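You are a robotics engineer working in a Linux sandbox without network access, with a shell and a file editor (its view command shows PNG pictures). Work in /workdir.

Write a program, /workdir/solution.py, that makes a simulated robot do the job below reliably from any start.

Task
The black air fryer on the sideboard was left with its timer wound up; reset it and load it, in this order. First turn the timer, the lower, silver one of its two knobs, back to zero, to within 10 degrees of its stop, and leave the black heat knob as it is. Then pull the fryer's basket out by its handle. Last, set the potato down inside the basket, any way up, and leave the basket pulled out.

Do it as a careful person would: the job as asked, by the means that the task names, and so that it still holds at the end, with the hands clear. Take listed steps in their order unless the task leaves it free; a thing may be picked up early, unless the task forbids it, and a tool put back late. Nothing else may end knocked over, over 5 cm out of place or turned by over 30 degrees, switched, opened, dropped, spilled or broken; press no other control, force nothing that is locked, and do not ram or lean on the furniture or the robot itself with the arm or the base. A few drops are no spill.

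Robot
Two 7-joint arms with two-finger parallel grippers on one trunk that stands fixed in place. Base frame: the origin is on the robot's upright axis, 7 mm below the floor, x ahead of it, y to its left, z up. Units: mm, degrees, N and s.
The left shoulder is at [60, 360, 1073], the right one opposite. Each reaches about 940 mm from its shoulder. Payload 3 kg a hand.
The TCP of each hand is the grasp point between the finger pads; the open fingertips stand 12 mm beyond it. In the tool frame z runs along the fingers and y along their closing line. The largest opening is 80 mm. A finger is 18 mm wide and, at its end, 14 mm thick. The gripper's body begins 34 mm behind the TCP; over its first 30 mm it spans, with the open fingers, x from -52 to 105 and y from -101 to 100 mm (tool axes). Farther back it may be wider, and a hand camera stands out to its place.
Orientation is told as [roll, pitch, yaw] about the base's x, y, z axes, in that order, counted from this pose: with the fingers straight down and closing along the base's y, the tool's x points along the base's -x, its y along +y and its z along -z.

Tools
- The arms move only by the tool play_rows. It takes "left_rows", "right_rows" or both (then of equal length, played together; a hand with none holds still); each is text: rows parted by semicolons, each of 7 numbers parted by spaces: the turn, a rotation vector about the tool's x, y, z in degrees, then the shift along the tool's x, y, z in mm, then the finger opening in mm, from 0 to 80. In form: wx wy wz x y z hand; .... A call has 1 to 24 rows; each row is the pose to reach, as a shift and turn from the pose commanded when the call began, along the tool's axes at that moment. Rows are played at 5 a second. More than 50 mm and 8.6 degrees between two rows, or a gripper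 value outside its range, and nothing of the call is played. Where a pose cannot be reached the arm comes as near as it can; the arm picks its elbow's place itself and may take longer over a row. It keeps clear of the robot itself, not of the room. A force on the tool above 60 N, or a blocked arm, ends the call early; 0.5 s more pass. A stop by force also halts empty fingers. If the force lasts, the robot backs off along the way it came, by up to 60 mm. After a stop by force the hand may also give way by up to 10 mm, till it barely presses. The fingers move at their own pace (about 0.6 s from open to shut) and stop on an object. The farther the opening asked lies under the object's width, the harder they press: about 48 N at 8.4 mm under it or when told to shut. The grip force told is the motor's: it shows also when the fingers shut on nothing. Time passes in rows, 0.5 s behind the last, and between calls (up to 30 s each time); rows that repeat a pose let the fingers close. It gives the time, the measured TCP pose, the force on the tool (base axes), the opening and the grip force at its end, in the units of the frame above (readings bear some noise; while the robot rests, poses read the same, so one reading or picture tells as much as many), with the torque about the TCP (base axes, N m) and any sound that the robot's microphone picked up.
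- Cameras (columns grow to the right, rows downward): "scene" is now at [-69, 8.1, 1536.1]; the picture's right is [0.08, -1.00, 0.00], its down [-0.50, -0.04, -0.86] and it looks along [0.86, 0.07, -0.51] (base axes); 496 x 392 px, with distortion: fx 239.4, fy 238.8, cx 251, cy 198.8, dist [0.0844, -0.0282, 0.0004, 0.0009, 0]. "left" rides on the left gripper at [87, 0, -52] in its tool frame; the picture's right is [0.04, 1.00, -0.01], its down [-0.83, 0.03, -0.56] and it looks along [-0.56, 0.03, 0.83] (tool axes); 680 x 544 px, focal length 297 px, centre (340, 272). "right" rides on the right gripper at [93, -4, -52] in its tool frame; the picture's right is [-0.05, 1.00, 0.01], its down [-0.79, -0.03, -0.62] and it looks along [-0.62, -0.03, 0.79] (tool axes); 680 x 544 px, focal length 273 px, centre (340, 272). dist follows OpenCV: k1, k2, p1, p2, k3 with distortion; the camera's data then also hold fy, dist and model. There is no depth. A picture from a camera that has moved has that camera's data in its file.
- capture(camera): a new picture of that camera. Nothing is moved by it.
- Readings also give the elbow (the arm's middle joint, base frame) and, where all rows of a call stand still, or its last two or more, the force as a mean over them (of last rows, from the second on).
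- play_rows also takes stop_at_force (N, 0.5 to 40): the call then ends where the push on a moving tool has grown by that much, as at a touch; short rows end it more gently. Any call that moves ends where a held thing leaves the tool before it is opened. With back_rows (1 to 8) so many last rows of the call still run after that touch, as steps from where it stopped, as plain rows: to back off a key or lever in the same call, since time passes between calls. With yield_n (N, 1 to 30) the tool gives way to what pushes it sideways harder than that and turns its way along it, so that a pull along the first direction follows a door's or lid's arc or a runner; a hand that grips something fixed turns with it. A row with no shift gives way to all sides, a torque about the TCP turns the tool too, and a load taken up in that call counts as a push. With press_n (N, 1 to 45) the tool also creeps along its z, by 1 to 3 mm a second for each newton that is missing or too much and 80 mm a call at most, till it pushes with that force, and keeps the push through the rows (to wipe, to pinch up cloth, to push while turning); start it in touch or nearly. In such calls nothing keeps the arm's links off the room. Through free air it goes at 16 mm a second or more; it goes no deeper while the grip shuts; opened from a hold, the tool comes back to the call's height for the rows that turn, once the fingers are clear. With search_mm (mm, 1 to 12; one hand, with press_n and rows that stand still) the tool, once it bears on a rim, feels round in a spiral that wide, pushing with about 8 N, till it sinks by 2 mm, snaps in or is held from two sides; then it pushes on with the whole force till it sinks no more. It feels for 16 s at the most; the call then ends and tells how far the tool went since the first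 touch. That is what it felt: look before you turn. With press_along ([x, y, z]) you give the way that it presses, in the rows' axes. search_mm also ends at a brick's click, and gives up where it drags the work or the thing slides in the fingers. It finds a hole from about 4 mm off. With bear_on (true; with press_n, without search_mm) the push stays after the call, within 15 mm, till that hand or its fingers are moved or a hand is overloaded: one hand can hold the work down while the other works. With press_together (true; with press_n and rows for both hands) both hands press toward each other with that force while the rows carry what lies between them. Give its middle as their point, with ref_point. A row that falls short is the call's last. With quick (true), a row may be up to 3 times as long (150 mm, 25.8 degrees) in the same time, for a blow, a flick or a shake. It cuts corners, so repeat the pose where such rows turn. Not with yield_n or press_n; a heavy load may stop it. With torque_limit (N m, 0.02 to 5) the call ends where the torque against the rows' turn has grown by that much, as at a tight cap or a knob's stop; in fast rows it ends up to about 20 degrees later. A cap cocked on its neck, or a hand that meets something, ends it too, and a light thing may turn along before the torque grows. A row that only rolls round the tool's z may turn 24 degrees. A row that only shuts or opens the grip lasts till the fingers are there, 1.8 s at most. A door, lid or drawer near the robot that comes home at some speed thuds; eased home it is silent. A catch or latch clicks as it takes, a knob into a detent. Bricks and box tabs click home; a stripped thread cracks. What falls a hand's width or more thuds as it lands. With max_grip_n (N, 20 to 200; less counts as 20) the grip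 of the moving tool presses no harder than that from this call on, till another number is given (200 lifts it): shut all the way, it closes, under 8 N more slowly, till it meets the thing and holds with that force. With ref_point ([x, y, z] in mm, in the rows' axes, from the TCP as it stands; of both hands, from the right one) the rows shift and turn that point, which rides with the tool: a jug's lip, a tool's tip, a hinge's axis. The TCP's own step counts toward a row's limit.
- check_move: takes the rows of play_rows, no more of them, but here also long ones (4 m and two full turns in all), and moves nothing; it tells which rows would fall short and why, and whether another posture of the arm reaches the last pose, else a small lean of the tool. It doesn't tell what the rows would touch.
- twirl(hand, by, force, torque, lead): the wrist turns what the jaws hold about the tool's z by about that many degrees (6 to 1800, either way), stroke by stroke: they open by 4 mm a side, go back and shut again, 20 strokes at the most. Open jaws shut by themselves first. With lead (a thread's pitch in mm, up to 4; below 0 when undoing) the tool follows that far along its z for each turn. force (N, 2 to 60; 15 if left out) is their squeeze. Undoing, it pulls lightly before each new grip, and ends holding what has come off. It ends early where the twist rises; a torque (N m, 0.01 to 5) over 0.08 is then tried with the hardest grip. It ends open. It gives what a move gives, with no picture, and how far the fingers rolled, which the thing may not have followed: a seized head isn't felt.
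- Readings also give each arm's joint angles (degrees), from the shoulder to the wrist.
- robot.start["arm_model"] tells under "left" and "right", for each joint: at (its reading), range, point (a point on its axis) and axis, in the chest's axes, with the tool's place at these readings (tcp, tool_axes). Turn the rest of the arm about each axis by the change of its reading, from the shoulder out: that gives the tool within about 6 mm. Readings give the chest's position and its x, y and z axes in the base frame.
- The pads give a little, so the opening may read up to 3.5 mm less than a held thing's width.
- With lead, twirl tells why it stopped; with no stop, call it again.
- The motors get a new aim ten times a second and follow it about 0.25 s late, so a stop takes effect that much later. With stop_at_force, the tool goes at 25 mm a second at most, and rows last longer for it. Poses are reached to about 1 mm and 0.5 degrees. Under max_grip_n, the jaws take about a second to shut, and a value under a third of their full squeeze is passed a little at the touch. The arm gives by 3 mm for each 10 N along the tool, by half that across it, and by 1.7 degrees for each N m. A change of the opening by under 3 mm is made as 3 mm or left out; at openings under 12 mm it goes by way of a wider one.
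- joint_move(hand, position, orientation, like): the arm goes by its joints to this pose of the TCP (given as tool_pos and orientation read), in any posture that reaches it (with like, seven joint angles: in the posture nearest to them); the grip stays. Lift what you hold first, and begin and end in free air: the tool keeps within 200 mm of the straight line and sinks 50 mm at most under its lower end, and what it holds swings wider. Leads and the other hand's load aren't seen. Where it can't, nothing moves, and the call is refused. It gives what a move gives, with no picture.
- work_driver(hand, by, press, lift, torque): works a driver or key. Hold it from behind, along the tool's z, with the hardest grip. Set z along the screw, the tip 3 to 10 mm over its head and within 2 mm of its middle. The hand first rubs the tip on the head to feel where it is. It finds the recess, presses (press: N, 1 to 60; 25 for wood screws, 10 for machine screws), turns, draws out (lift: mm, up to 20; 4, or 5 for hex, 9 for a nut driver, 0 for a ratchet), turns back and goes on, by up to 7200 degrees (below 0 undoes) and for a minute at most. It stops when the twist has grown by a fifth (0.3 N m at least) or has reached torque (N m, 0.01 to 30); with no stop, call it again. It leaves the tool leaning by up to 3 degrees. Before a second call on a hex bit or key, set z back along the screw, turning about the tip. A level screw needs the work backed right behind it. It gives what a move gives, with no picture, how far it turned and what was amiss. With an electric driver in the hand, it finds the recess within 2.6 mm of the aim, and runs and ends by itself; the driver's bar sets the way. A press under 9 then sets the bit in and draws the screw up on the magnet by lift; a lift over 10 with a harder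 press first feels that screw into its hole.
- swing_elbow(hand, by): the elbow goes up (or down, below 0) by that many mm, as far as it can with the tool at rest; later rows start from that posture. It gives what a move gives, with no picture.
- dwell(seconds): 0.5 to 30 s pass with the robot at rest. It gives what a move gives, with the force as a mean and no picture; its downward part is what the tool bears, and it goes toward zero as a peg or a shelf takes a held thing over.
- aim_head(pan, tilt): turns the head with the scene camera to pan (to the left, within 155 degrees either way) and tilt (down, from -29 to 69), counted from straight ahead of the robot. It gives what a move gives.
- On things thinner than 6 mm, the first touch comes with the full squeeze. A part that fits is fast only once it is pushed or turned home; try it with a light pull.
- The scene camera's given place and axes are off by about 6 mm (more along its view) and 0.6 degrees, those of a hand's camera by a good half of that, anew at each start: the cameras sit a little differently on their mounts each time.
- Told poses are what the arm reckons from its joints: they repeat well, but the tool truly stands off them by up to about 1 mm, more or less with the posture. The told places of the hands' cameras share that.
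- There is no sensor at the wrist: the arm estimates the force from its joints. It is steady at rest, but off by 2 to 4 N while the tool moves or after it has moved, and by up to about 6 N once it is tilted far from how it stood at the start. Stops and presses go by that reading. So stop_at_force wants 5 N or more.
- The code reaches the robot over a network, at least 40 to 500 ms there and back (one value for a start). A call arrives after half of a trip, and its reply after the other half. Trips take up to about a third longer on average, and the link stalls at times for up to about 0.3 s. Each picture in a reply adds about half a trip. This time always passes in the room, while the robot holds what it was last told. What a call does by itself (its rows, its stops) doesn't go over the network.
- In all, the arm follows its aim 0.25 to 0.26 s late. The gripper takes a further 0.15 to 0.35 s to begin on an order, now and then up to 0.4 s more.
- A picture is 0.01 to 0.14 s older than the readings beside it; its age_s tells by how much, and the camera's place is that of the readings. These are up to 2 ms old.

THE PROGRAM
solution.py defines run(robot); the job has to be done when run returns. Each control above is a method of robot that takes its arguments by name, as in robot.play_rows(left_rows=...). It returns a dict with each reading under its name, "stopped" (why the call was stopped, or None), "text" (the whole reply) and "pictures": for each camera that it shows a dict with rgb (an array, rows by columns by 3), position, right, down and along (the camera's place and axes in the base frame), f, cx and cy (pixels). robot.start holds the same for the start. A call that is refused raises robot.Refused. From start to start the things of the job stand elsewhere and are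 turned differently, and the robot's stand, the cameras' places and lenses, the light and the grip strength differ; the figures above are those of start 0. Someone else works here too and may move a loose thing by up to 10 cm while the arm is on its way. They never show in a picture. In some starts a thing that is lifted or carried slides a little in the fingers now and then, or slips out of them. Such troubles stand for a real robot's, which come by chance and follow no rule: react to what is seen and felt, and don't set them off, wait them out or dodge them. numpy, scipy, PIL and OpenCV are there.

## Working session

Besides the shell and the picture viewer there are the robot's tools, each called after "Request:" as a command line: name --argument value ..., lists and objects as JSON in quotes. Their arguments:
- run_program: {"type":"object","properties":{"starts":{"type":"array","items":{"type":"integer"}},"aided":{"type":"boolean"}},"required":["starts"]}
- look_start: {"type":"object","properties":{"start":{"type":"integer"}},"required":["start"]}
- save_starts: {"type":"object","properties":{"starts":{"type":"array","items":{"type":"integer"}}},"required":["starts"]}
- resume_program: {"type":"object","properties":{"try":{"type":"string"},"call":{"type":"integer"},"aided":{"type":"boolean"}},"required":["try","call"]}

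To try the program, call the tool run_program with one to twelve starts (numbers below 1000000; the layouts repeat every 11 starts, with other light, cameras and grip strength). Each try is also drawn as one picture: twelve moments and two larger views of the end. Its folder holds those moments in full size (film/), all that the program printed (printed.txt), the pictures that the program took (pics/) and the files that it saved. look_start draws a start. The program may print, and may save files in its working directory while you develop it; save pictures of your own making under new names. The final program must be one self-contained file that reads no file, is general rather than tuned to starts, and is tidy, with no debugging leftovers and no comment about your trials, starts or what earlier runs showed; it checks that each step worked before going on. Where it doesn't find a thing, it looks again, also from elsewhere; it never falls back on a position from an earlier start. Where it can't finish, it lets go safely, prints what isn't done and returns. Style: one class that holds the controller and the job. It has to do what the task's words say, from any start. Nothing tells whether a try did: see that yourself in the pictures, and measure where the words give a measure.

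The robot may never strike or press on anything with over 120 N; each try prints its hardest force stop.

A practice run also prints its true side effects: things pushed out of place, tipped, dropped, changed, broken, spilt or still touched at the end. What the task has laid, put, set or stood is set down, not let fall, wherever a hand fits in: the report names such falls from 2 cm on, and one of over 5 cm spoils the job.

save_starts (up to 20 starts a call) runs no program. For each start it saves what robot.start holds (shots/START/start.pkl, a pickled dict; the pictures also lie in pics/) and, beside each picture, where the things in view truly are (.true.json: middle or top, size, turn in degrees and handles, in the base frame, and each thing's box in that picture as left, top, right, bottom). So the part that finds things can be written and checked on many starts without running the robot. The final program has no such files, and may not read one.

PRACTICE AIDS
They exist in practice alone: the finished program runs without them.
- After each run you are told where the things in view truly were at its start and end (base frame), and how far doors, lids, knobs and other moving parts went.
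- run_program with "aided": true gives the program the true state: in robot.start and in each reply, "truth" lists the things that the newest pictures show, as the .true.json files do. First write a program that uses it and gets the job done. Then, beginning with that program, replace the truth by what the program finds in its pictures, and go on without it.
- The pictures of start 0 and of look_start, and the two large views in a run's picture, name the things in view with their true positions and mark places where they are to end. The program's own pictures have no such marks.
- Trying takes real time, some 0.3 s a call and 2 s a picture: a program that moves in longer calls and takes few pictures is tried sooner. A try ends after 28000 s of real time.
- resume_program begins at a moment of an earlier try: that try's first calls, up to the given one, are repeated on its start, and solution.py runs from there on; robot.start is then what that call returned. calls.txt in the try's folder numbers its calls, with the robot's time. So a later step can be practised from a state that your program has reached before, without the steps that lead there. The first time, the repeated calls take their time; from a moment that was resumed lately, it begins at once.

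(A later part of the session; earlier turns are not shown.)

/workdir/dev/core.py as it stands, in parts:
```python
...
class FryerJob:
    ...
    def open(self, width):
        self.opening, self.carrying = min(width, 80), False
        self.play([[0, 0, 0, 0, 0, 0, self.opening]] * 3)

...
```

```bash
cd /workdir && wc -l dev/core.py && sed -n 1,330p dev/core.py
```

```text
939 dev/core.py
"""Turn the air fryer's timer to zero, pull its basket out and set the potato down in it.

The left hand does the work. Places are told in the fryer's frame: its origin is the middle of
the timer knob, x runs into the fryer, y to the left and z up (mm). A hand pose has six numbers:
the TCP's place, the fingers' lean from straight down toward +x and toward +y, and the spin about
the upright that comes before the lean, 0 being camera toward +x (degrees).
"""
import cv2
import numpy as np
from scipy import ndimage
from scipy.optimize import least_squares
from scipy.spatial.transform import Rotation

UP = np.array([0.0, 0.0, 1.0])

# The robot, in the base frame.
SHOULDER = np.array([60.0, 360.0, 1073.0])
ARM_SPAN = 717.0  # from the shoulder to the wrist's middle, at the most
WRIST_BACK, WRIST_OUT, WRIST_RADIUS = 207.0, 88.0, 49.0
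RIGHT_HAND_REST = np.array([270.0, -360.0, 1350.0])
LEVEL_POSTURE = [30, 25, 10, 110, -125, 60, -30]  # suits knob and handle
DOWN_POSTURE = [25, -25, -10, 115, -10, 80, -150]  # suits the worktop
MOUNT_DOUBT = np.array([2.5, 2.5, 3.5, 0.3, 0.3, 0.3])
LEAST_FIT = 0.75  # the share of edges that must lie where the model has them

# The fryer's build, in its own frame.
TIMER_FACE = -8.6
TIMER_WIDTH = 34.0
TIMER_SLACK = 8.0  # degrees
HANDLE = np.array([-35.0, 0.0, -118.0])
HANDLE_WIDTH = 30.0
TRAVEL = 200.0
BASKET_SIDE = 110.0
TUB_RIM = -73.0
TUB_FLOOR = -181.0
WORKTOP = -215.0

# The grip on the potato (N), and heights over what it lies on.
POTATO_GRIP = 40
POTATO_MIDDLE = 21.0
GRASP_HEIGHT = 25.0
LONGEST_DROP = 30.0  # where the hand gets no deeper

# Hand poses from which the camera sees the fryer's panel or the worktop, and one clear of everything.
FRONT_VIEW = [-220, 30, 20, 86, 12, 8]
PANEL_VIEW = [-130, 0, 70, 65, 6, 5]
ROLLED_VIEWS = [[-130, -50, 10, 85, 31, 95], [-130, 20, 10, 85, -7, -80]]
WORKTOP_VIEWS = [[-160, 240, 55, 20, 0, 0], [-160, 0, 55, 25, 0, 0], [-200, 300, 120, 30, 20, 35]]
CLEAR = [-230, 200, 150, 10, 0, 0]

# The hand fits into the open basket only along its diagonal, with the camera in the near corner.
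ENTRY = np.array([[-61.5, 4.5, -15, 31, 2.5, 136], [-42.5, 6.5, -65, 28.5, 4, 132], [-27.5, 6.5, -95, 32, 7.5, 139],
                  [-24, 7.5, -118, 31.5, 5, 141.5], [-31.5, 0, -140, 24.5, 1.5, 137], [-41, -0.5, -162, 14.5, 1, 136.5]])


def turned(yaw):
    """Matrices of turns about the upright."""
    return Rotation.from_rotvec(np.multiply.outer(yaw, UP), degrees=True).as_matrix()


def tool_axes(poses):
    """The tool's axes, as columns, at these hand poses."""
    flat = np.reshape(poses, (-1, 6))
    lean = Rotation.from_rotvec(flat[:, [4, 3, 5]] * [1, -1, 0], degrees=True).as_matrix()
    return (lean @ turned(flat[:, 5]) * [1, -1, -1]).reshape(np.shape(poses)[:-1] + (3, 3))


def shifted(poses, by):
    poses = np.array(poses, float)
    poses[..., :3] += by
    return poses


def backed(poses, by):
    """The poses drawn back along the fingers."""
    return shifted(poses, -tool_axes(poses)[..., 2] * by)


def level(place, roll=0.0):
    """The pose with the fingers toward the fryer and the camera on top, rolled clockwise."""
    return np.array([*place, 90.0, 0.0, -roll])


def search(score, mean, cover, rounds=8, count=100):
    """Cross-entropy search for the vector with the best score; gives both."""
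    chance = np.random.default_rng(0)
    mean = np.array(mean, float)
    best = mean
    for _ in range(rounds):
        tries = np.vstack([best, chance.multivariate_normal(mean, cover, count)])
        scores = score(tries)
        elite = tries[np.argsort(-scores)[:count // 8]]
        cover = 0.6 * (elite - mean).T @ (elite - mean) / len(elite) + 0.25 * cover
        best, mean = elite[0], elite.mean(0)
    return best, scores.max()


def box_edges(low, high, step=15):
    """Points along the edges of a box."""
    lines = [np.linspace(a, b, int(np.ceil((b - a) / step)) + 1) for a, b in zip(low, high)]
    points = np.stack(np.meshgrid(*lines), -1).reshape(-1, 3)
    return points[((points == low) | (points == high)).sum(1) >= 2]


def ring(count):
    angles = np.arange(count) * 2 * np.pi / count
    return np.column_stack([np.cos(angles), np.sin(angles)])


def patch_of_plane(origin, axes, xs, ys):
    """A table of points: the origin plus so much of each of two axes."""
    return origin + np.stack(np.meshgrid(xs, ys, indexing="ij"), -1) @ axes


def over(ground, xs, ys):
    """A table of points as high as the middle of a potato that lies on this ground."""
    return patch_of_plane((ground + POTATO_MIDDLE) * UP, np.eye(3)[:2], xs, ys)


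def remounted(picture, mount):
    """The picture with its camera shifted and turned in the camera's own axes."""
    axes = np.column_stack([picture["right"], picture["down"], picture["along"]])
    right, down, along = (axes @ Rotation.from_rotvec(mount[3:], degrees=True).as_matrix()).T
    return dict(picture, position=picture["position"] + axes @ mount[:3], right=right, down=down, along=along)


def project(picture, points):
    """Pixels of points in the base frame."""
    rays = points - picture["position"]
    depth = np.maximum(rays @ picture["along"], 1.0)
    x, y = rays @ picture["right"] / depth, rays @ picture["down"] / depth
    if "dist" in picture:
        k1, k2, p1, p2, k3 = picture["dist"]
        square = np.minimum(x * x + y * y, 2.5)
        gain = 1 + square * (k1 + square * (k2 + square * k3)) + 2 * (p1 * y + p2 * x)
        x, y = x * gain + p2 * square, y * gain + p1 * square
    return np.stack([x * picture["f"] + picture["cx"], y * picture.get("fy", picture["f"]) + picture["cy"]], -1)


def sample(image, pixels):
    """The image's values at a table of pixels; NaN outside it."""
    pixels = np.clip(pixels, -9, 9999).astype(np.float32)
    return cv2.remap(image, pixels, None, cv2.INTER_LINEAR, borderValue=(np.nan,) * 4)


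def prepared(picture):
    """The picture with smoothed layers: grey, its logarithm, and the log ratios R/G and G/B."""
    rgb = cv2.GaussianBlur(picture["rgb"].astype(np.float32), (0, 0), 0.7)
    grey = rgb.mean(2)
    return dict(picture, grey=grey, shade=np.log(grey + 25), tint=-np.diff(np.log(rgb + 12), axis=2))


class FryerJob:
    """The controller and the job. A step that cannot be done raises RuntimeError."""

    def __init__(self, robot):
        self.robot = robot
        self.state = dict(robot.start)
        self.fryer = np.zeros(4)  # the timer's place and the fryer's yaw, base frame
        self.mount = np.zeros(6)  # how the left camera sits off its told place
        self.white = np.zeros(2)  # the tint of the silver knob in the left camera
        self.potato_tan = 0.42  # a low guess, until the potato has been seen
        self.opening = 80.0
        self.carrying = False
        self.pulled = 0.0  # how far the basket stands out
        self.timer_zeroed = False
        self.loaded = False
        self.neighbours = []  # blocks that stand out beside the fryer
        self.free_spot = None  # the middle of the free stretch of worktop
        place, axes = self.tool()
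        self.camera_place = (robot.start["pictures"]["left"]["position"] - place) @ axes

    @property
    def basket_out(self):
        return self.pulled > TRAVEL - 3

    # ---------------------------------------------------------------- the job

    def run(self):
        try:
            self.rest_right_hand()
            self.find_fryer()
            self.measure_fryer()
            self.zero_timer()
            self.survey_worktop()
            self.load()
        except (RuntimeError, self.robot.Refused) as trouble:
            print(f"Cannot go on: {trouble}")
        try:
            self.withdraw()
        except (RuntimeError, self.robot.Refused) as trouble:
            print(f"The hand may not be clear: {trouble}")
        steps = {"turning the timer to zero": self.timer_zeroed,
                 "pulling the basket out": self.basket_out,
                 "setting the potato in the basket": self.loaded}
        missing = [step for step, done in steps.items() if not done]
        print("Not done: " + ", ".join(missing) if missing else "Done: " + ", ".join(steps))

    def rest_right_hand(self):
        """Draw the idle hand in toward the trunk, then aside."""
        place = self.tool("right")[0]
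        inward = np.r_[place[:2] * RIGHT_HAND_REST[0] / place[0], RIGHT_HAND_REST[2]]
        for goal in (inward, RIGHT_HAND_REST):
            place, axes = self.tool("right")
            shifts = np.linspace(0, (goal - place) @ axes, int(np.linalg.norm(goal - place) / 35) + 2)[1:]
            if self.play([[0, 0, 0, *shift, 80] for shift in shifts], "right"):
                raise RuntimeError("the right hand met something")

    def find_fryer(self):
        """Find the fryer from afar, turning the head if need be, until two views agree on it."""
        pictures = [prepared(picture) for picture in self.robot.start["pictures"].values()]
        guess = self.spot_fryer(pictures)
        for pan in (0, 40, -40, 80, None):
            self.aim_camera(guess[:3])
            pictures += [self.capture("scene"), self.capture("left")]
            guess = self.spot_fryer(pictures[-2:], guess)
            likeness = [self.likeness(picture, guess[None])[0] for picture in pictures]
            if likeness[-1] > 0.55 and max(likeness[:-1]) > 0.6 and max(likeness) > 0.82:
                break
            if pan is None:
                raise RuntimeError("the air fryer is not to be seen")
            self.go([350, 420 + pan, 1330, 0, 0, 180])
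            self.call("aim_head", pan=pan, tilt=32)
            pictures = [self.capture("scene"), self.capture("left")]
            guess = self.spot_fryer(pictures)
        self.fryer = guess

    def measure_fryer(self):
        """Measure the fryer's place and the camera's seat in close views with the hand rolled both ways."""
        self.swing_to(FRONT_VIEW, LEVEL_POSTURE)
        for shift in ([0, 0, 0], [-15, 10, 20], [-25, -10, -10]):
            views = [self.sight_fryer(FRONT_VIEW)]
            for pose in shifted([ROLLED_VIEWS[0], PANEL_VIEW, ROLLED_VIEWS[1]], shift):
                self.go(pose)
                views.append(self.capture("left"))
            if self.fit_fryer(views, with_mount=True):
                return
        raise RuntimeError("the close views of the fryer do not agree")

    def zero_timer(self):
        """Turn the timer back in strokes short enough to keep the hand off the handle."""
        squeeze, torque = 25, 0.45
        for _ in range(5):
            self.go(level([-60, 0, 0], 30))
            angle = self.read_timer(self.look())
            while angle > 4:
                stroke = min(angle + 1, 66)
                self.turn_timer(stroke, squeeze, torque)
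                before, angle = angle, self.read_timer(self.look())
                if before - angle < stroke / 2:
                    squeeze, torque = squeeze + 12, torque + 0.2
                    break
            self.go(level([-120, 0, 20]), grip=80)
            self.timer_zeroed = self.read_timer(self.recheck_fryer()) < TIMER_SLACK
            if self.timer_zeroed:
                return
        raise RuntimeError("the timer does not go back to zero")

    def turn_timer(self, stroke, squeeze, torque):
        self.go(level([-30, 0, 0], stroke / 2), grip=50)
        blocked = self.move(level([-6, 0, 0], stroke / 2), step=5, stop_at_force=8)
        if not blocked and abs(self.shut(squeeze) - TIMER_WIDTH) < 6:
            rolls = np.linspace(0, -stroke, int(stroke / 3) + 2)[1:]
            self.play([[0, 0, roll, 0, 0, 0, 0] for roll in rolls], torque_limit=torque)
        self.open(50)
        self.go(backed(self.pose(), 35), step=15)

    def load(self):
        """Look at the potato and do the next thing that is due, until it is seen in the basket.

        A potato that is in the basket's way, or that could not be taken well with the basket
        out, is first set aside on the free stretch of the worktop.
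        """
        for _ in range(16):
            outline = self.find_potato()
            grasp, sure = self.plan_grasp(outline, TRAVEL)
            ready = grasp is not None and (sure or np.linalg.norm(outline.mean(0) - self.free_spot) < 30)
            if not self.basket_out:
                if ready and np.abs(outline[:, 1]).min() > BASKET_SIDE + 15:
                    self.slide_basket(TRAVEL)
                    continue
                grasp, ready = self.plan_any_grasp(outline), False
            if grasp is None:
                if self.pulled < 50:
                    raise RuntimeError("the hand has no room to take the potato")
                self.slide_basket(20)
            elif not self.pick(grasp, outline):
                continue
            elif not ready:
                self.set_aside(grasp, outline)
            else:
                self.set_in_basket(grasp)
                self.inspect()
                if self.loaded:
                    return
        raise RuntimeError("the potato did not get into the basket")

    def slide_basket(self, goal):
        """Slide the basket until it stands `goal` mm out, unless the potato has come into its way.

        The first stretch is short, to see that the basket moves and not the whole fryer.
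        """
        way = np.sign(goal - self.pulled)
        self.travel([-220, 120, 70, 20, 0, 0])
        self.swing_to(FRONT_VIEW, LEVEL_POSTURE)
        picture = self.recheck_fryer()
        for longest in (20, TRAVEL, 20, 20):
            potato = self.spot_on_worktop(picture)
            if way > 0 and potato is not None and np.abs(potato[:, 1]).min() < BASKET_SIDE + 5:
                return
            before, stretch = self.pulled, min(abs(goal - self.pulled), longest)
            handle = self.draw_handle(way, stretch)
            picture = self.recheck_fryer()
            self.pulled = min(HANDLE[0] - self.to_fryer(handle)[0], TRAVEL)
            if way * (goal - self.pulled) < 3:
                return
            if way * (self.pulled - before) < stretch / 2:
                break
        raise RuntimeError(f"the basket sticks {self.pulled:.0f} mm out")

    def draw_handle(self, way, stretch):
        """Grip the handle, pull (way 1) or push (way -1) it and let go; gives its place, base frame."""
        handle = HANDLE - [self.pulled, 0, 0]
        self.go(level([handle[0] - 65, 0, 45]), level(handle - [65, 0, 0]), level(handle - [35, 0, 0]), grip=60)
        self.move(level(handle), step=5, stop_at_force=8)
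        start = self.pose()
        if start[0] < handle[0] - 3 or abs(self.shut(80) - HANDLE_WIDTH) > 6:
            raise RuntimeError("the fingers did not find the basket's handle")
        self.move(shifted(start, [-way * min(stretch, 20), 0, 0]), step=4, stop_at_force=40)
        for _ in range(4):
```

```bash
cd /workdir && sed -n 330,660p dev/core.py
```

```text
        for _ in range(4):
            rest = stretch - way * (start - self.pose())[0]
            if rest > 1.5:
                self.move(shifted(self.pose(), [-way * (rest + 4), 0, 0]), step=3, stop_at_force=8)
        self.pulled += (start - self.pose())[0]
        if self.state["left_gripper_width"] < HANDLE_WIDTH - 6:
            raise RuntimeError("the fingers slid off the basket's handle")
        self.open(60)
        clear = backed(self.pose(), 45)
        self.go(clear, shifted(clear, 160 * UP), grip=80)
        return self.to_base(HANDLE - [self.pulled, 0, 0])

    def pick(self, grasp, outline):
        """Take the potato, if it still lies where it was seen, and lift it a little."""
        self.travel(backed(grasp, 65), grip=80)
        if not self.still_there(outline):
            return False
        self.move(grasp, step=5, stop_at_force=6)
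        if self.pose()[2] < grasp[2] + 6 and self.shut(POTATO_GRIP) > 30:
            self.carrying = True
            self.move(shifted(backed(grasp, 15), 10 * UP), step=8)
            if self.holds():
                return True
        self.open(80)
        self.go(backed(grasp, 65), step=15)
        return False

    def set_aside(self, grasp, outline):
        """Set the held potato down on the free stretch, as it lay but pointing at the wall."""
        length = np.linalg.svd(outline - outline.mean(0), full_matrices=False)[2][0]
        turns = np.arange(-180.0, 181.0, 10.0)
        flat = turned(turns)[:, :2, :2]
        places = np.tile([*self.free_spot, grasp[2]], (len(turns), 1))
        poses = np.column_stack([places, flat @ grasp[3:5], grasp[5] + turns])
        ease = np.minimum(self.ease(shifted(poses, 25 * UP)), 14)
        goal = poses[np.argmax(3 * ease + 10 * np.abs(flat @ length)[:, 0] - np.abs(turns) / 40)]
        self.travel(shifted(goal, 25 * UP))
        if self.holds():
            self.move(shifted(goal, -4 * UP), step=3, stop_at_force=5)
        self.release()
        self.go(backed(self.pose(), 65), step=15)

    def set_in_basket(self, grasp):
        """Lower the held potato onto the basket's floor, let go and come out the same way."""
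        for touch in (6, 11):
            path = self.plan_entry()
            self.travel(path[0])
            if not self.holds():
                return
            self.call("dwell", seconds=0.5)
            self.move(*path[1:], step=5, stop_at_force=touch)
            height = self.pose()[2]
            if not self.holds() or height - TUB_FLOOR < grasp[2] - WORKTOP + LONGEST_DROP:
                self.release()
            self.go(*[pose for pose in path[:0:-1] if pose[2] > height + 3], path[0], step=10)
            if not self.carrying:
                return
            self.recheck_fryer()
        raise RuntimeError("the hand does not get down into the basket")

    def inspect(self):
        """Look whether the potato lies in the basket and the timer is still at zero."""
        self.travel(PANEL_VIEW, grip=80)
        picture = self.recheck_fryer()
        self.timer_zeroed = self.read_timer(picture) < TIMER_SLACK
        tub = over(TUB_FLOOR, np.arange(30.0, 270) - self.pulled, np.arange(-BASKET_SIDE, BASKET_SIDE))
        self.loaded = self.spot_potato(picture, tub, faintest=0.5) is not None

    def withdraw(self):
        """Set down what is held, let go and take the hand away from the things."""
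        if self.holds():
            over_worktop = np.array([*self.free_spot, WORKTOP + 60, 20, 0, 0])
            self.travel(over_worktop)
            self.move(shifted(over_worktop, -42 * UP), step=3, stop_at_force=5)
        if self.opening < 80:
            self.release()
            self.move(backed(self.pose(), 50), step=5, stop_at_force=10)
        if self.fryer.any():
            self.travel(CLEAR, grip=80)

    # ---------------------------------------------------------------- moving

    def call(self, control, **arguments):
        reply = getattr(self.robot, control)(**arguments)
        self.state.update(reply)
        return reply

    def play(self, rows, hand="left", **options):
        """Play rows; gives why they were stopped, or None."""
        text = ";".join(" ".join(f"{value:.2f}" for value in row) for row in rows)
        return self.call("play_rows", **{hand + "_rows": text}, **options)["stopped"]

    def to_base(self, points):
        return np.asarray(points) @ turned(self.fryer[3]).T + self.fryer[:3]

    def to_fryer(self, points):
        return (points - self.fryer[:3]) @ turned(self.fryer[3])

    def tool(self, hand="left"):
        """The measured place and axes of a tool, base frame."""
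        turn = Rotation.from_euler("xyz", self.state[hand + "_orientation"], degrees=True)
        return np.array(self.state[hand + "_tool_pos"]), turn.as_matrix() * [-1, 1, -1]

    def pose(self):
        """The left hand's measured pose."""
        place, axes = self.tool()
        axes = turned(-self.fryer[3]) @ axes
        side = max(np.hypot(*axes[:2, 2]), 1e-9)
        lean = axes[:2, 2] / side * np.degrees(np.arctan2(side, -axes[2, 2]))
        x, y, _ = axes[:, 0] @ tool_axes([0, 0, 0, *lean, 0])
        return np.array([*self.to_fryer(place), *lean, (100 - np.degrees(np.arctan2(y, x))) % 360 - 100])

    def move(self, *goals, grip=None, step=35, **options):
        """Take the hand through poses at `step` mm a row; gives why it was stopped, or None."""
        if grip is not None:
            self.opening = grip
        path = [self.pose()]
        for goal in goals:
            way = goal - path[-1]
            turn = np.hypot(*way[3:5]) + abs(way[5])
            count = max(np.linalg.norm(way[:3]) / step, turn / min(8, step / 2))
            path.extend(np.linspace(path[-1], goal, int(count) + 2)[1:])
        path = np.array(path + path[-1:])
        axes = tool_axes(path)
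        for first in range(0, len(path) - 1, 24):
            rows = slice(first + 1, first + 25)
            turns = Rotation.from_matrix(axes[first].T @ axes[rows]).as_rotvec(degrees=True)
            shifts = (path[rows, :3] - path[first, :3]) @ axes[first]
            stopped = self.play(np.column_stack([turns, shifts, np.full(len(turns), self.opening)]), **options)
            if stopped or np.abs(self.pose() - path[rows][-1]).max() > 15:
                return stopped or "a place is out of the arm's reach"
        return None

    def go(self, *goals, **options):
        """Move through free air and make sure of arriving, unless the potato is lost on the way."""
        stopped = self.move(*goals, **options)
        lost = self.carrying and not self.holds()
        if stopped and not lost:
            raise RuntimeError(stopped)

    def travel(self, goal, **options):
        """Go to a pose by a way that keeps the hand off the things.

        If the arm does not get there, it rises into free air, unwinds and tries once more.
        """
        try:
            self.go(*self.plan_route(goal), step=25, **options)
        except RuntimeError:
            self.move(*self.plan_route([*CLEAR[:3], *self.pose()[3:]]), step=25, stop_at_force=15)
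            if self.room(self.pose()) < 60:
                raise
            self.swing_to(CLEAR, DOWN_POSTURE)
            self.go(*self.plan_route(goal), step=25, **options)

    def swing_to(self, pose, posture):
        """Go by the joints to a pose in free air, ending near the given joint angles."""
        axes = turned(self.fryer[3]) @ tool_axes(pose)
        orientation = Rotation.from_matrix(axes * [-1, 1, -1]).as_euler("xyz", degrees=True)
        reply = self.call("joint_move", hand="left", position=self.to_base(pose[:3]).tolist(),
                          orientation=orientation.tolist(), like=posture)
        if reply["stopped"]:
            raise RuntimeError(reply["stopped"])

    def aim_camera(self, target):
        """Turn the hand where it is, so that its camera looks toward a place."""
        place = self.pose()[:3]
        way = target - place
        bearing = np.clip(np.arctan2(way[1], way[0]), -0.9, 0.9)
        lean = np.clip(np.degrees(np.arctan2(np.hypot(*way[:2]) + 100, -way[2])) - 34, 0, 35)
        self.move([*place, lean * np.cos(bearing), lean * np.sin(bearing), 180 + np.degrees(bearing)])

    def shut(self, force):
        """Shut the fingers; gives the width of what they hold."""
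        self.opening = 0
        self.play([[0] * 7] * 5, max_grip_n=force)
        return self.state["left_gripper_width"]

    def open(self, width):
        self.opening, self.carrying = min(width, 80), False
        self.play([[0, 0, 0, 0, 0, 0, self.opening]] * 3)

    def release(self):
        self.open(self.state["left_gripper_width"] + 18)

    def holds(self):
        """Whether the potato is still between the fingers."""
        if self.carrying and self.state["stopped"]:
            self.shut(POTATO_GRIP)
        self.carrying = self.carrying and self.state["left_gripper_width"] > 20
        return self.carrying

    # ---------------------------------------------------------------- planning

    def hand_points(self):
        """Points on the hand, its camera and what is carried, tool frame."""
        bottom = np.array([[12, -100, -35], [18, 0, -34], [12, 100, -35]])
        top = np.array([[18, -91, -97], [31, 0, -100], [27, 94, -99]])
        plug = np.array([[4, -101, -124]])
        edges = [(bottom[:2], bottom[1:]), (top[:2], top[1:]), (bottom, top), (bottom[:1], plug), (top[:1], plug)]
        shell = np.vstack([np.linspace(start, end, 9).reshape(-1, 3) for start, end in edges])
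        finger = np.vstack([box_edges([-9, 40, -6], [9, 54, 12], 20), box_edges([-10, 50, -34], [10, 66, -24], 20)])
        camera = Rotation.from_euler("y", -38, degrees=True).apply(box_edges([-26, -13, 0], [0, 13, 30], 10))
        parts = [shell, shell * [-1, 1, 1], finger, finger * [1, -1, 1], camera + [110, 0, -69],
                 box_edges([-52, -15, -82], [-30, 15, -45], 20), box_edges([35, -13, -88], [75, 13, -58], 20),
                 box_edges([40, -32, -150], [88, 32, -118], 32) @ turned(45.0).T]
        if self.carrying:
            parts += [np.c_[ring(8) * [42, 30], np.zeros(8)], np.c_[ring(8) * [28, 18], np.full(8, 28)]]
        return np.vstack(parts)

    def wrist(self, poses):
        """The wrist's middle, and the way from the tool's axis to it, which is toward the shoulder."""
        along = tool_axes(poses)[..., 2]
        on_axis = poses[..., :3] - WRIST_BACK * along
        way = np.cross(along, np.cross(self.to_fryer(SHOULDER) - on_axis, along))
        return on_axis + WRIST_OUT * way, way

    def wrist_balls(self, poses):
        """The middles of balls that fill the wrist and the end of the forearm."""
        along = tool_axes(poses)[..., 2]
        middle, way = self.wrist(poses)
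        return np.stack([poses[..., :3] - back * along for back in (135, 170, 205, 245)]
                        + [middle + side * np.cross(way, along) for side in (-10, 20, 50, 80)], axis=-1)

    def blocks(self, out):
        """What the hand must keep off, with the basket so far out: (low corner, high corner, corner radius, hollow)."""
        return [([48 - out, -90, -185], [252 - out, 90, TUB_RIM], 27, True),  # tub
                ([22 - out, -BASKET_SIDE, -185], [44 - out, BASKET_SIDE, -43], 0, False),  # basket's front
                ([-45 - out, -15, -164], [22 - out, 15, -62], 0, False),  # handle
                ([19, -126, -36], [300, 126, 130], 85, False),  # body
                ([13, -40, -34], [30, 40, 100], 0, False),  # panel
                ([-12, -20, -20], [15, 20, 81], 0, False),  # knobs, with a margin
                ([15, 115, WORKTOP], [400, 1000, 130], 0, False),  # the row that the fryer stands in
                ([15, -400, WORKTOP], [400, -115, 130], 0, False)] + self.neighbours

    def clearances(self, poses, pulled):
        """How far each part of hand and wrist is from the things; the worktop counts as 10 mm lower."""
        balls = self.wrist_balls(poses)
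        points = np.concatenate([balls, tool_axes(poses) @ self.hand_points().T + poses[..., :3, None]], axis=-1)
        x, y, z = np.moveaxis(points.astype(np.float32), -2, 0)
        gaps = z - WORKTOP + 10
        for low, high, radius, hollow in self.blocks(pulled):
            dx = np.maximum(low[0] - x, x - high[0]) + radius
            dy = np.maximum(low[1] - y, y - high[1]) + radius
            dz = np.maximum(low[2] - z, z - high[2])
            side = np.where((dx > 0) & (dy > 0), np.sqrt(dx * dx + dy * dy), np.maximum(dx, dy)) - radius
            if hollow:
                side = np.abs(side - 9) - 9
            corner = (side > 0) & (dz > 0)
            gaps = np.minimum(gaps, np.where(corner, np.sqrt(side * side + dz * dz), np.maximum(side, dz)))
        gaps[..., :balls.shape[-1]] -= WRIST_RADIUS
        return gaps

    def room(self, poses, pulled=None):
        return self.clearances(poses, self.pulled if pulled is None else pulled).min(-1)

    def reach(self, poses):
        """About how many mm the arm has to spare in stretching, folding and rolling its wrist."""
        middle, way = self.wrist(poses)
        span = np.linalg.norm(middle - self.to_fryer(SHOULDER), axis=-1)
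        x, y, _ = np.moveaxis(np.einsum("...i,...ij->...j", way, tool_axes(poses)), -1, 0)
        roll = poses[..., 5] - 360 + (np.degrees(np.arctan2(y, x)) - poses[..., 5]) % 360
        spare = [ARM_SPAN - span, span - 260, 2 * (roll + 206), 2 * (100 - roll), 2 * (165 - np.abs(poses[..., 5] - 80))]
        return np.min(spare, axis=0)

    def ease(self, poses, pulled=None):
        """The hand's room at these poses, less what the arm lacks in reach."""
        return self.room(poses, pulled) + np.minimum(self.reach(poses), 0)

    def plan_route(self, goal):
        """Poses that lead to the goal: straight if there is room, else by two places between
        which the hand turns. A load is kept low and over the worktop."""
        start, goal = self.pose(), np.array(goal, float)
        wanted = min(20, self.room(np.array([start, goal])).min() - 1)
        if self.room(np.linspace(start, goal, 40)).min() >= wanted:
            return [goal]

        def corners(vias):
            poses = np.tile([start, start, goal, goal], (len(vias), 1, 1))
            poses[:, 1:3, :3] = vias.reshape(-1, 2, 3)
            return poses

        def along(poses, counts):
            return np.concatenate([np.linspace(poses[:, leg], poses[:, leg + 1], count, axis=1)
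                                   for leg, count in enumerate(counts)], axis=1)

        def score(vias):
            poses = corners(vias)
            path = along(poses, (8, 14, 8))
            lack = np.maximum(wanted - self.room(path), 0) - np.minimum(self.reach(path) + 10, 0)
            cost = np.linalg.norm(np.diff(poses[..., :3], axis=1), axis=2).sum(1) / 50
            if self.carrying:
                cost += np.maximum(self.free_spot[0] - poses[:, 1:3, 0], 0).sum(1) / 20 + poses[:, 1, 2] / 100
            return -lack.max(1) - lack.mean(1) - cost

        hub = [*self.free_spot, max(start[2], goal[2])] if self.free_spot is not None else FRONT_VIEW[:3]
        high = [[min(pose[0], -120), pose[1], max(pose[2], 0)] for pose in (start, goal)]
        for seed in (np.r_[hub[:2], start[2], hub[:2], goal[2]], np.r_[hub, hub], np.ravel(high)):
            poses = corners(search(score, seed, np.eye(6) * 35 ** 2, rounds=7, count=48)[0][None])
            if self.room(along(poses, (30, 50, 30))).min() >= min(wanted - 2, 8):
                return poses[0, 1:]
        raise RuntimeError("there is no free way for the hand")

    def plan_grasp(self, outline, pulled):
        """The best grasp that the hand has room for, or None, and whether it is a sure one."""
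        middle = outline.mean(0)
        tangents = np.roll(outline, -4, 0) - np.roll(outline, 4, 0)
        pitch, tilt = (grid.ravel() for grid in np.meshgrid(np.arange(-40.0, 51, 10), [-14.0, -7, 0, 7, 14]))
        poses, costs = [], []
        for spin in np.arange(-60.0, 241, 5):
            flat = turned(spin)[:2, :2]
            across, closing = ((outline - middle) @ flat).T
            pad = np.flatnonzero(np.abs(across) < 9)
            ends = pad[[closing[pad].argmin(), closing[pad].argmax()]]
            width = np.ptp(closing[ends])
            if width > 75:
                continue
            sides = [tangents[pad[closing[pad] * side > 0]].sum(0) @ flat for side in (1, -1)]
            slant = sum(np.degrees(np.arctan2(abs(y), abs(x))) ** 2 for x, y in sides)
            place = [*(middle + flat[:, 1] * closing[ends].mean()), WORKTOP + GRASP_HEIGHT]
            leans = np.column_stack([pitch, tilt]) @ flat.T
            grasps = np.column_stack([np.tile(place, (len(leans), 1)), leans, np.full(len(leans), spin)])
            poses.append(shifted(grasps, np.outer(np.maximum(0.9 * np.abs(tilt) - 4, 0), UP)))
            costs.append(slant / 80 + width + (pitch / 12) ** 2 + (tilt / 4) ** 2 + abs(spin - 90) / 100)
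        if not poses:
            return None, False
        poses, costs = np.vstack(poses), np.concatenate(costs)
        ease = np.min([self.ease(backed(poses, back), pulled) for back in (0, 30, 65)], axis=0)
        costs = costs - costs.min() + np.maximum(14 - ease, 0) + 1000 * (ease < 6)
        best = costs.argmin()
        return (poses[best] if ease[best] >= 6 else None), costs[best] < 7
```

```bash
cd /workdir && sed -n 660,1000p dev/core.py; cp dev/core.py solution.py
```

```text
        return (poses[best] if ease[best] >= 6 else None), costs[best] < 7

    def plan_any_grasp(self, outline):
        """A grasp as things stand, in a tight place a little off the potato's middle, or None."""
        for shift in ([0, 0], [-8, 0], [-5, -7], [-5, 7], [-15, 0], [-13, -7], [-13, 7]):
            grasp = self.plan_grasp(outline + shift, self.pulled)[0]
            if grasp is not None:
                return grasp
        return None

    def plan_entry(self):
        """The way down into the basket, bent to the arm's reach and as deep as there is room."""
        heights = np.linspace(ENTRY[0, 2], ENTRY[-1, 2], 30)
        guides = np.column_stack([np.interp(-heights, -ENTRY[:, 2], values) for values in ENTRY.T])
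        path, bend = [], np.zeros(6)
        for guide in guides:
            def score(poses):
                return np.minimum(self.ease(poses), 6) - ((poses - guide - 0.8 * bend) ** 2).sum(1) / 40

            pose = search(score, guide + bend, np.diag([2.0, 2, 0, 1.5, 1.5, 1.5]) ** 2, 10, 80)[0]
            if self.ease(pose) < 1:
                break
            path.append(pose)
            bend = pose - guide
        if not path or path[-1][2] > TUB_FLOOR + GRASP_HEIGHT + LONGEST_DROP:
            raise RuntimeError("the hand has no room in the basket")

    # ---------------------------------------------------------------- seeing

    def capture(self, camera):
        return prepared(self.call("capture", camera=camera)["pictures"][camera])

    def look(self):
        """A picture from the left hand, with the camera's seat put right."""
        return remounted(self.capture("left"), self.mount)

    @staticmethod
    def likeness(picture, fryers):
        """How well (-1 to 1) the picture shows the grey panel with its two knobs at these places."""
        y, z = (grid.ravel() for grid in np.meshgrid(np.arange(-70.0, 71, 7), np.arange(-35.0, 92, 7)))
        face = np.column_stack([np.full(len(y), 17.0), y, z])
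        axes = turned(fryers[:, 3])
        eye = np.einsum("ni,nij->nj", picture["position"] - fryers[:, :3], axes)[:, None]
        on_knobs = face[:, 1:] + (eye[..., 1:] - face[:, 1:]) * 20 / np.maximum(17 - eye[..., :1], 1)
        model = 0.42 * np.clip(0.5 + np.minimum(37 + 0.217 * z - np.abs(y), z + 34) / 5, 0, 1)
        for height, shade in ((0, 1.0), (60, 0.2)):
            share = np.clip(0.5 + (17.5 - np.linalg.norm(on_knobs - [0, height], axis=-1)) / 5, 0, 1)
            model = model + share * (shade - model)
        seen = sample(picture["shade"], project(picture, face @ axes.transpose(0, 2, 1) + fryers[:, None, :3]))
        shared = (seen * model).mean(1) - seen.mean(1) * model.mean(1)
        return np.nan_to_num(shared / np.sqrt((seen.var(1) + 0.002) * model.var(1))) * (eye[:, 0, 0] < -50)

    @staticmethod
    def knob_guesses(picture):
        """Places and yaws that the fryer would have if a bright round spot were its timer."""
        spots = []
        for radius in (2.5, 4, 6.5, 10, 16, 25):
            blob = cv2.GaussianBlur(picture["shade"], (0, 0), radius / 2) - cv2.GaussianBlur(picture["shade"], (0, 0), radius)
            dy, dx = np.gradient(blob)
            (dyy, dxy), dxx = np.gradient(dy), np.gradient(dx, axis=1)
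            roundness = -((dxx + dyy) / 2 + np.hypot((dxx - dyy) / 2, dxy)) * radius ** 2
            peaks = np.argwhere(blob == ndimage.maximum_filter(blob, int(2 * radius)))
            spots += [(roundness[row, column], column, row, radius) for row, column in peaks]
        spots = np.array(sorted(spots)[-80:])
        lens = np.array([[picture["f"], 0, picture["cx"]], [0, picture.get("fy", picture["f"]), picture["cy"]], [0, 0, 1]])
        flat = cv2.undistortPoints(spots[:, None, 1:3].copy(), lens, np.array(picture.get("dist", np.zeros(5))))[:, 0]
        rays = picture["along"] + flat @ np.array([picture["right"], picture["down"]])
        depths = TIMER_WIDTH / 2 * picture["f"] / spots[:, 3:] * np.geomspace(0.65, 1.5, 9)
        places = (picture["position"] + rays[:, None] * depths[..., None]).reshape(-1, 3)
        bearings = np.degrees(np.arctan2(places[:, 1], places[:, 0]))
        return np.vstack([np.column_stack([places, bearings + off]) for off in (-30, -15, 0, 15, 30)])

    def spot_fryer(self, pictures, hint=None):
        """The fryer's place and yaw that suit the pictures best."""
        def score(fryers, views=pictures):
            near = (np.hypot(fryers[:, 0], fryers[:, 1]) < 1200) & (fryers[:, 2] > 700)
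            return near * sum(np.maximum(self.likeness(view, fryers), 0) ** 5 for view in views)

        found = [] if hint is None else [search(score, hint, np.diag([15.0, 15, 15, 6]) ** 2)]
        for picture in pictures:
            guesses = self.knob_guesses(picture)
            scores = score(guesses, [picture])
            for _ in range(2):
                guess = guesses[scores.argmax()]
                sight = np.append(guess[:3] - picture["position"], 0)
                found.append(search(score, guess, np.diag([5.0, 5, 5, 8]) ** 2 + np.outer(sight, sight) / 400))
                beside = np.cross(guesses[:, :3] - guess[:3], sight[:3] / np.linalg.norm(sight))
                scores[np.linalg.norm(beside, axis=1) < 30] = -1
        return max(found, key=lambda pair: pair[1])[0]

    @staticmethod
    def panel_edges():
        """Edge points of knobs and panel: place, outward way, thickness, and 1 if brighter outside."""
        edges = [[-6.7, 16.4 * y, 16.4 * z, 0, y, z, 5.8, -1] for y, z in ring(24)]
        edges += [[-1.8, 18.5 * y, 59.5 + 18.5 * z, 0, y, z, 4.0, 1] for y, z in ring(24)]
        edges += [[15.6 + 0.067 * z, side * (37.0 + 0.217 * z), z, 0, side * 0.98, -0.2, 1.3, -1]
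                  for z in np.linspace(-20, 80, 16) for side in (1, -1)]
        edges += [[13.5, y, -34.1, 0, 0, -1, 1.3, -1] for y in np.linspace(-18, 18, 6)]
        edges += [[22.7, y, 99.6, 0, 0, 1, 1.3, -1] for y in np.linspace(-38, 38, 10)]
        return np.array(edges)

    def fit_fryer(self, views, with_mount=False):
        """Fit the fryer's place, and if asked the camera's seat, to the panel's edges; gives whether they fit."""
        places, outward, thickness, sign = np.split(self.panel_edges(), [3, 6, 7], axis=1)
        lengthwise = np.cross([1, 0, 0], outward)

        def drawn(view, values):
            view, axes = remounted(view, values[4:] if with_mount else self.mount), turned(values[3])
            sight = (view["position"] - values[:3]) @ axes - places
            rim = places + thickness * [1, 0, 0] * ((sight * outward).sum(1, keepdims=True) > 0)
            pixels = project(view, rim @ axes.T + values[:3])
            normals = (project(view, (rim + lengthwise) @ axes.T + values[:3]) - pixels)[:, ::-1] * [1, -1]
            return pixels, normals / np.linalg.norm(normals, axis=1, keepdims=True)

        def measured(view, values, span):
            pixels, normals = drawn(view, values)
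            steps = np.arange(-span, span + 0.1, 0.25)
            grey = sample(view["grey"], pixels[:, None] + normals[:, None] * steps[:, None])
            slope = ndimage.gaussian_filter1d(grey, 3, axis=1, order=1, mode="nearest")
            slope = np.nan_to_num(slope * sign / (grey.mean(1, keepdims=True) + 25))
            offsets = steps[slope.argmax(1), None]
            return pixels + normals * offsets, normals * (slope.max(1, keepdims=True) > 0.006)

        def misses(values):
            return np.concatenate([((drawn(view, values)[0] - pixels) * normals).sum(1)
                                   for view, (pixels, normals) in zip(views, found)])

        def residuals(values):
            return np.r_[misses(values) * weights, values[4:] / MOUNT_DOUBT[:len(values) - 4]]

        best = LEAST_FIT
        for guess in (self.fryer, self.spot_fryer([remounted(views[0], self.mount)], self.fryer)):
            for spans in ((6, 3, 3), (12, 6, 3, 3), (20, 12, 6, 3, 3)):
                values = np.r_[guess, np.zeros(6 * with_mount)]
                for span in spans:
                    found = [measured(view, values, span) for view in views]
                    weights = 1 / np.hypot(1, 3 * misses(values) / span)
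                    values = least_squares(residuals, values, loss="soft_l1").x
                errors = np.abs(misses(values))
                share = np.mean((errors > 0) & (errors < 1.2))
                if share > best:
                    best, self.fryer, self.mount = share, values[:4], values[4:] if with_mount else self.mount
        return best > LEAST_FIT

    def sight_fryer(self, pose):
        """Fit the fryer's place to the view from this pose, or else from near it; gives that view."""
        for shift in ([0, 0, 0], [-15, 25, 10], [-15, -25, 10], [-30, 0, 30]):
            self.go(shifted(pose, shift))
            view = self.capture("left")
            if self.fit_fryer([view]):
                return view
        raise RuntimeError("the fryer's panel is not seen where it should be")

    def recheck_fryer(self):
        """Look whether the fryer has shifted, and follow it if so; gives the picture."""
        before = self.fryer
        view = self.sight_fryer(PANEL_VIEW)
        if np.abs(self.fryer - before).max() < 1.2:
            self.fryer = before
        return remounted(view, self.mount)

    def read_timer(self, picture):
        """The way that the timer's red line points, clockwise from its zero at the top; NaN if it is not seen."""
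        steps = np.arange(-15.0, 15.1, 0.25)
        face = patch_of_plane([TIMER_FACE, 0, 0], np.eye(3)[1:], steps, steps)
        inside = np.linalg.norm(face[..., 1:], axis=2) < 15
        tint = np.nan_to_num(self.seen_at(picture, "tint", face))[inside]
        self.white = np.median(tint, axis=0)
        red = tint[:, 0] - self.white[0]
        line = face[inside][red > max(red.max() / 2, 0.08), 1:]
        if len(line) < 40:
            return np.nan
        way = np.linalg.eigh(np.cov(line.T))[1][:, 1]
        y, z = way * np.sign(way @ line.mean(0))
        return np.degrees(np.arctan2(-y, z))

    def seen_at(self, picture, layer, points):
        """What a layer of the picture shows at a table of places."""
        return sample(picture[layer], project(picture, self.to_base(points)))

    def survey_worktop(self):
        """Follow the far edge of the light cloth along the worktop, up to where something covers it."""
        self.go(WORKTOP_VIEWS[0])
        xs, ys = np.arange(0.0, -220, -2), np.arange(120.0, 560, 2)
        shade = self.seen_at(self.look(), "shade", over(WORKTOP, xs, ys))
        light = ndimage.grey_closing(np.nan_to_num(shade), 7) > np.nanpercentile(shade, [10, 80]) @ [0.65, 0.35]
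        light = ndimage.binary_opening(light, np.ones((10, 1)))
        edge = np.where(light.any(0), xs[light.argmax(0)], xs[-1])
        slope = np.median((edge[40:] - edge[:-40]) / 80)
        line = slope * ys + np.median(edge - slope * ys)
        covered = ndimage.binary_opening(edge < line - 25, np.ones(12))
        covered &= np.cumsum(~covered[::-1])[::-1] < 10
        end = float(ys[covered.argmax()] if covered.any() else ys[-1])
        front = float(np.median(edge[covered][:20]) if covered.any() else xs[-1])
        self.neighbours = [([front - 3, end - 2, WORKTOP], [400, 1000, 130], 0, False),
                           ([front - 45, end + 50, WORKTOP], [400, 1000, 300], 0, False),
                           ([-400, -600, WORKTOP], [400, -220, 900], 0, False)]
        middle = (110 + end) / 2
        self.free_spot = np.array([np.interp(middle, ys, line) - 45, middle])

    def tan_at(self, picture, points):
        """How strongly a table of places shows a potato's colour."""
        red, yellow = np.moveaxis(self.seen_at(picture, "tint", points) - self.white, 2, 0)
        return cv2.GaussianBlur(np.minimum(yellow + red / 2, 4 * red + 0.1), (0, 0), 1.0)

    def spot_potato(self, picture, points, faintest=0.66):
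        """The outline of the best tan patch of a potato's size on a table of places 1 mm apart, or None."""
        tan = self.tan_at(picture, points)
        seen = np.isfinite(tan)
        tan = np.nan_to_num(tan)
        cores = ndimage.minimum_filter(tan, 17)
        disc = cv2.getStructuringElement(cv2.MORPH_ELLIPSE, (13, 13))
        for _ in range(6):
            seed = np.unravel_index(cores.argmax(), cores.shape)
            if cores[seed] < faintest * self.potato_tan:
                break
            for share in (0.65, 0.82):
                patches = cv2.morphologyEx((tan > share * cores[seed]).astype(np.uint8), cv2.MORPH_OPEN, disc)
                labels = cv2.connectedComponents(patches)[1]
                patch = (labels == labels[seed]).astype(np.uint8)
                border = cv2.dilate(patch, disc) > patch
                contour = cv2.findContours(patch, cv2.RETR_EXTERNAL, cv2.CHAIN_APPROX_NONE)[0][0]
                solid = patch.sum() > 0.85 * cv2.contourArea(cv2.convexHull(contour))
                stands_out = np.median(tan[border & seen]) < cores[seed] - 0.08 if (border & seen).any() else False
                if 1200 < patch.sum() < 8000 and max(cv2.minAreaRect(contour)[1]) < 140 and solid and stands_out:
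                    return ndimage.gaussian_filter1d(points[contour[:, 0, 1], contour[:, 0, 0]], 2, axis=0, mode="wrap")
            cores[patch > 0] = 0
        return None

    def spot_on_worktop(self, picture):
        outline = self.spot_potato(picture, over(WORKTOP, np.arange(-260.0, 70), np.arange(-220.0, 720)))
        if outline is None or outline[:, 0].mean() < self.free_spot[0] - 90:
            return None
        return outline[:, :2]

    def still_there(self, outline):
        """Whether the camera sees the potato in line with the middle of this outline."""
        picture = self.look()
        middle = np.append(outline.mean(0), WORKTOP + POTATO_MIDDLE)
        across = np.linalg.svd([self.to_fryer(picture["position"]) - middle])[2][1:]
        steps = np.arange(-80.0, 81)
        seen = self.spot_potato(picture, patch_of_plane(middle, across, steps, steps))
        return seen is not None and np.linalg.norm(seen.mean(0) - middle) < 11

    def plan_view(self, target):
        """A pose with the camera as nearly straight over a place as room and reach allow."""
        usual = np.array([target[0] - 65, target[1], 10, 20, 0, 0])

        def score(poses):
            camera = poses[:, :3] + tool_axes(poses) @ self.camera_place
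            off = np.linalg.norm(camera[:, :2] - target, axis=1)
            return np.minimum(self.ease(poses), 22) - off / 8 - (((poses - usual)[:, 2:] / [30, 8, 8, 20]) ** 2).sum(1)

        return search(score, usual, np.diag([15.0, 15, 20, 4, 4, 10]) ** 2, 8, 64)[0]

    def find_potato(self):
        """The potato's outline as seen from straight above."""
        if self.opening < 80:
            self.open(80)
        for view in [None] + 2 * WORKTOP_VIEWS:
            if view is not None:
                self.travel(view)
            outline = self.spot_on_worktop(self.look())
            for _ in range(4):
                if outline is None:
                    break
                target = outline.mean(0)
                self.travel(self.plan_view(target))
                picture = self.look()
                outline = self.spot_on_worktop(picture)
                if outline is not None and np.linalg.norm(outline.mean(0) - target) < 25:
                    core = over(WORKTOP, *(outline.mean(0)[:, None] + np.arange(-8, 9)))
                    self.potato_tan = np.nanmedian(self.tan_at(picture, core))
                    return outline
        raise RuntimeError("the potato is not to be seen on the worktop")


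def run(robot):
    FryerJob(robot).run()
```

```bash
cd /workdir && cmp dev/core.py solution.py && python3 -m pyflakes solution.py 2>&1 | head; awk 'length>120{print FILENAME": "FNR": "length}' solution.py; python3 -c "import ast;ast.parse(open('solution.py').read());print('ok')"
```

```text
python3.13: No module named pyflakes
solution.py: 53: 121
solution.py: 592: 121
solution.py: 718: 126
solution.py: 725: 123
ok
```

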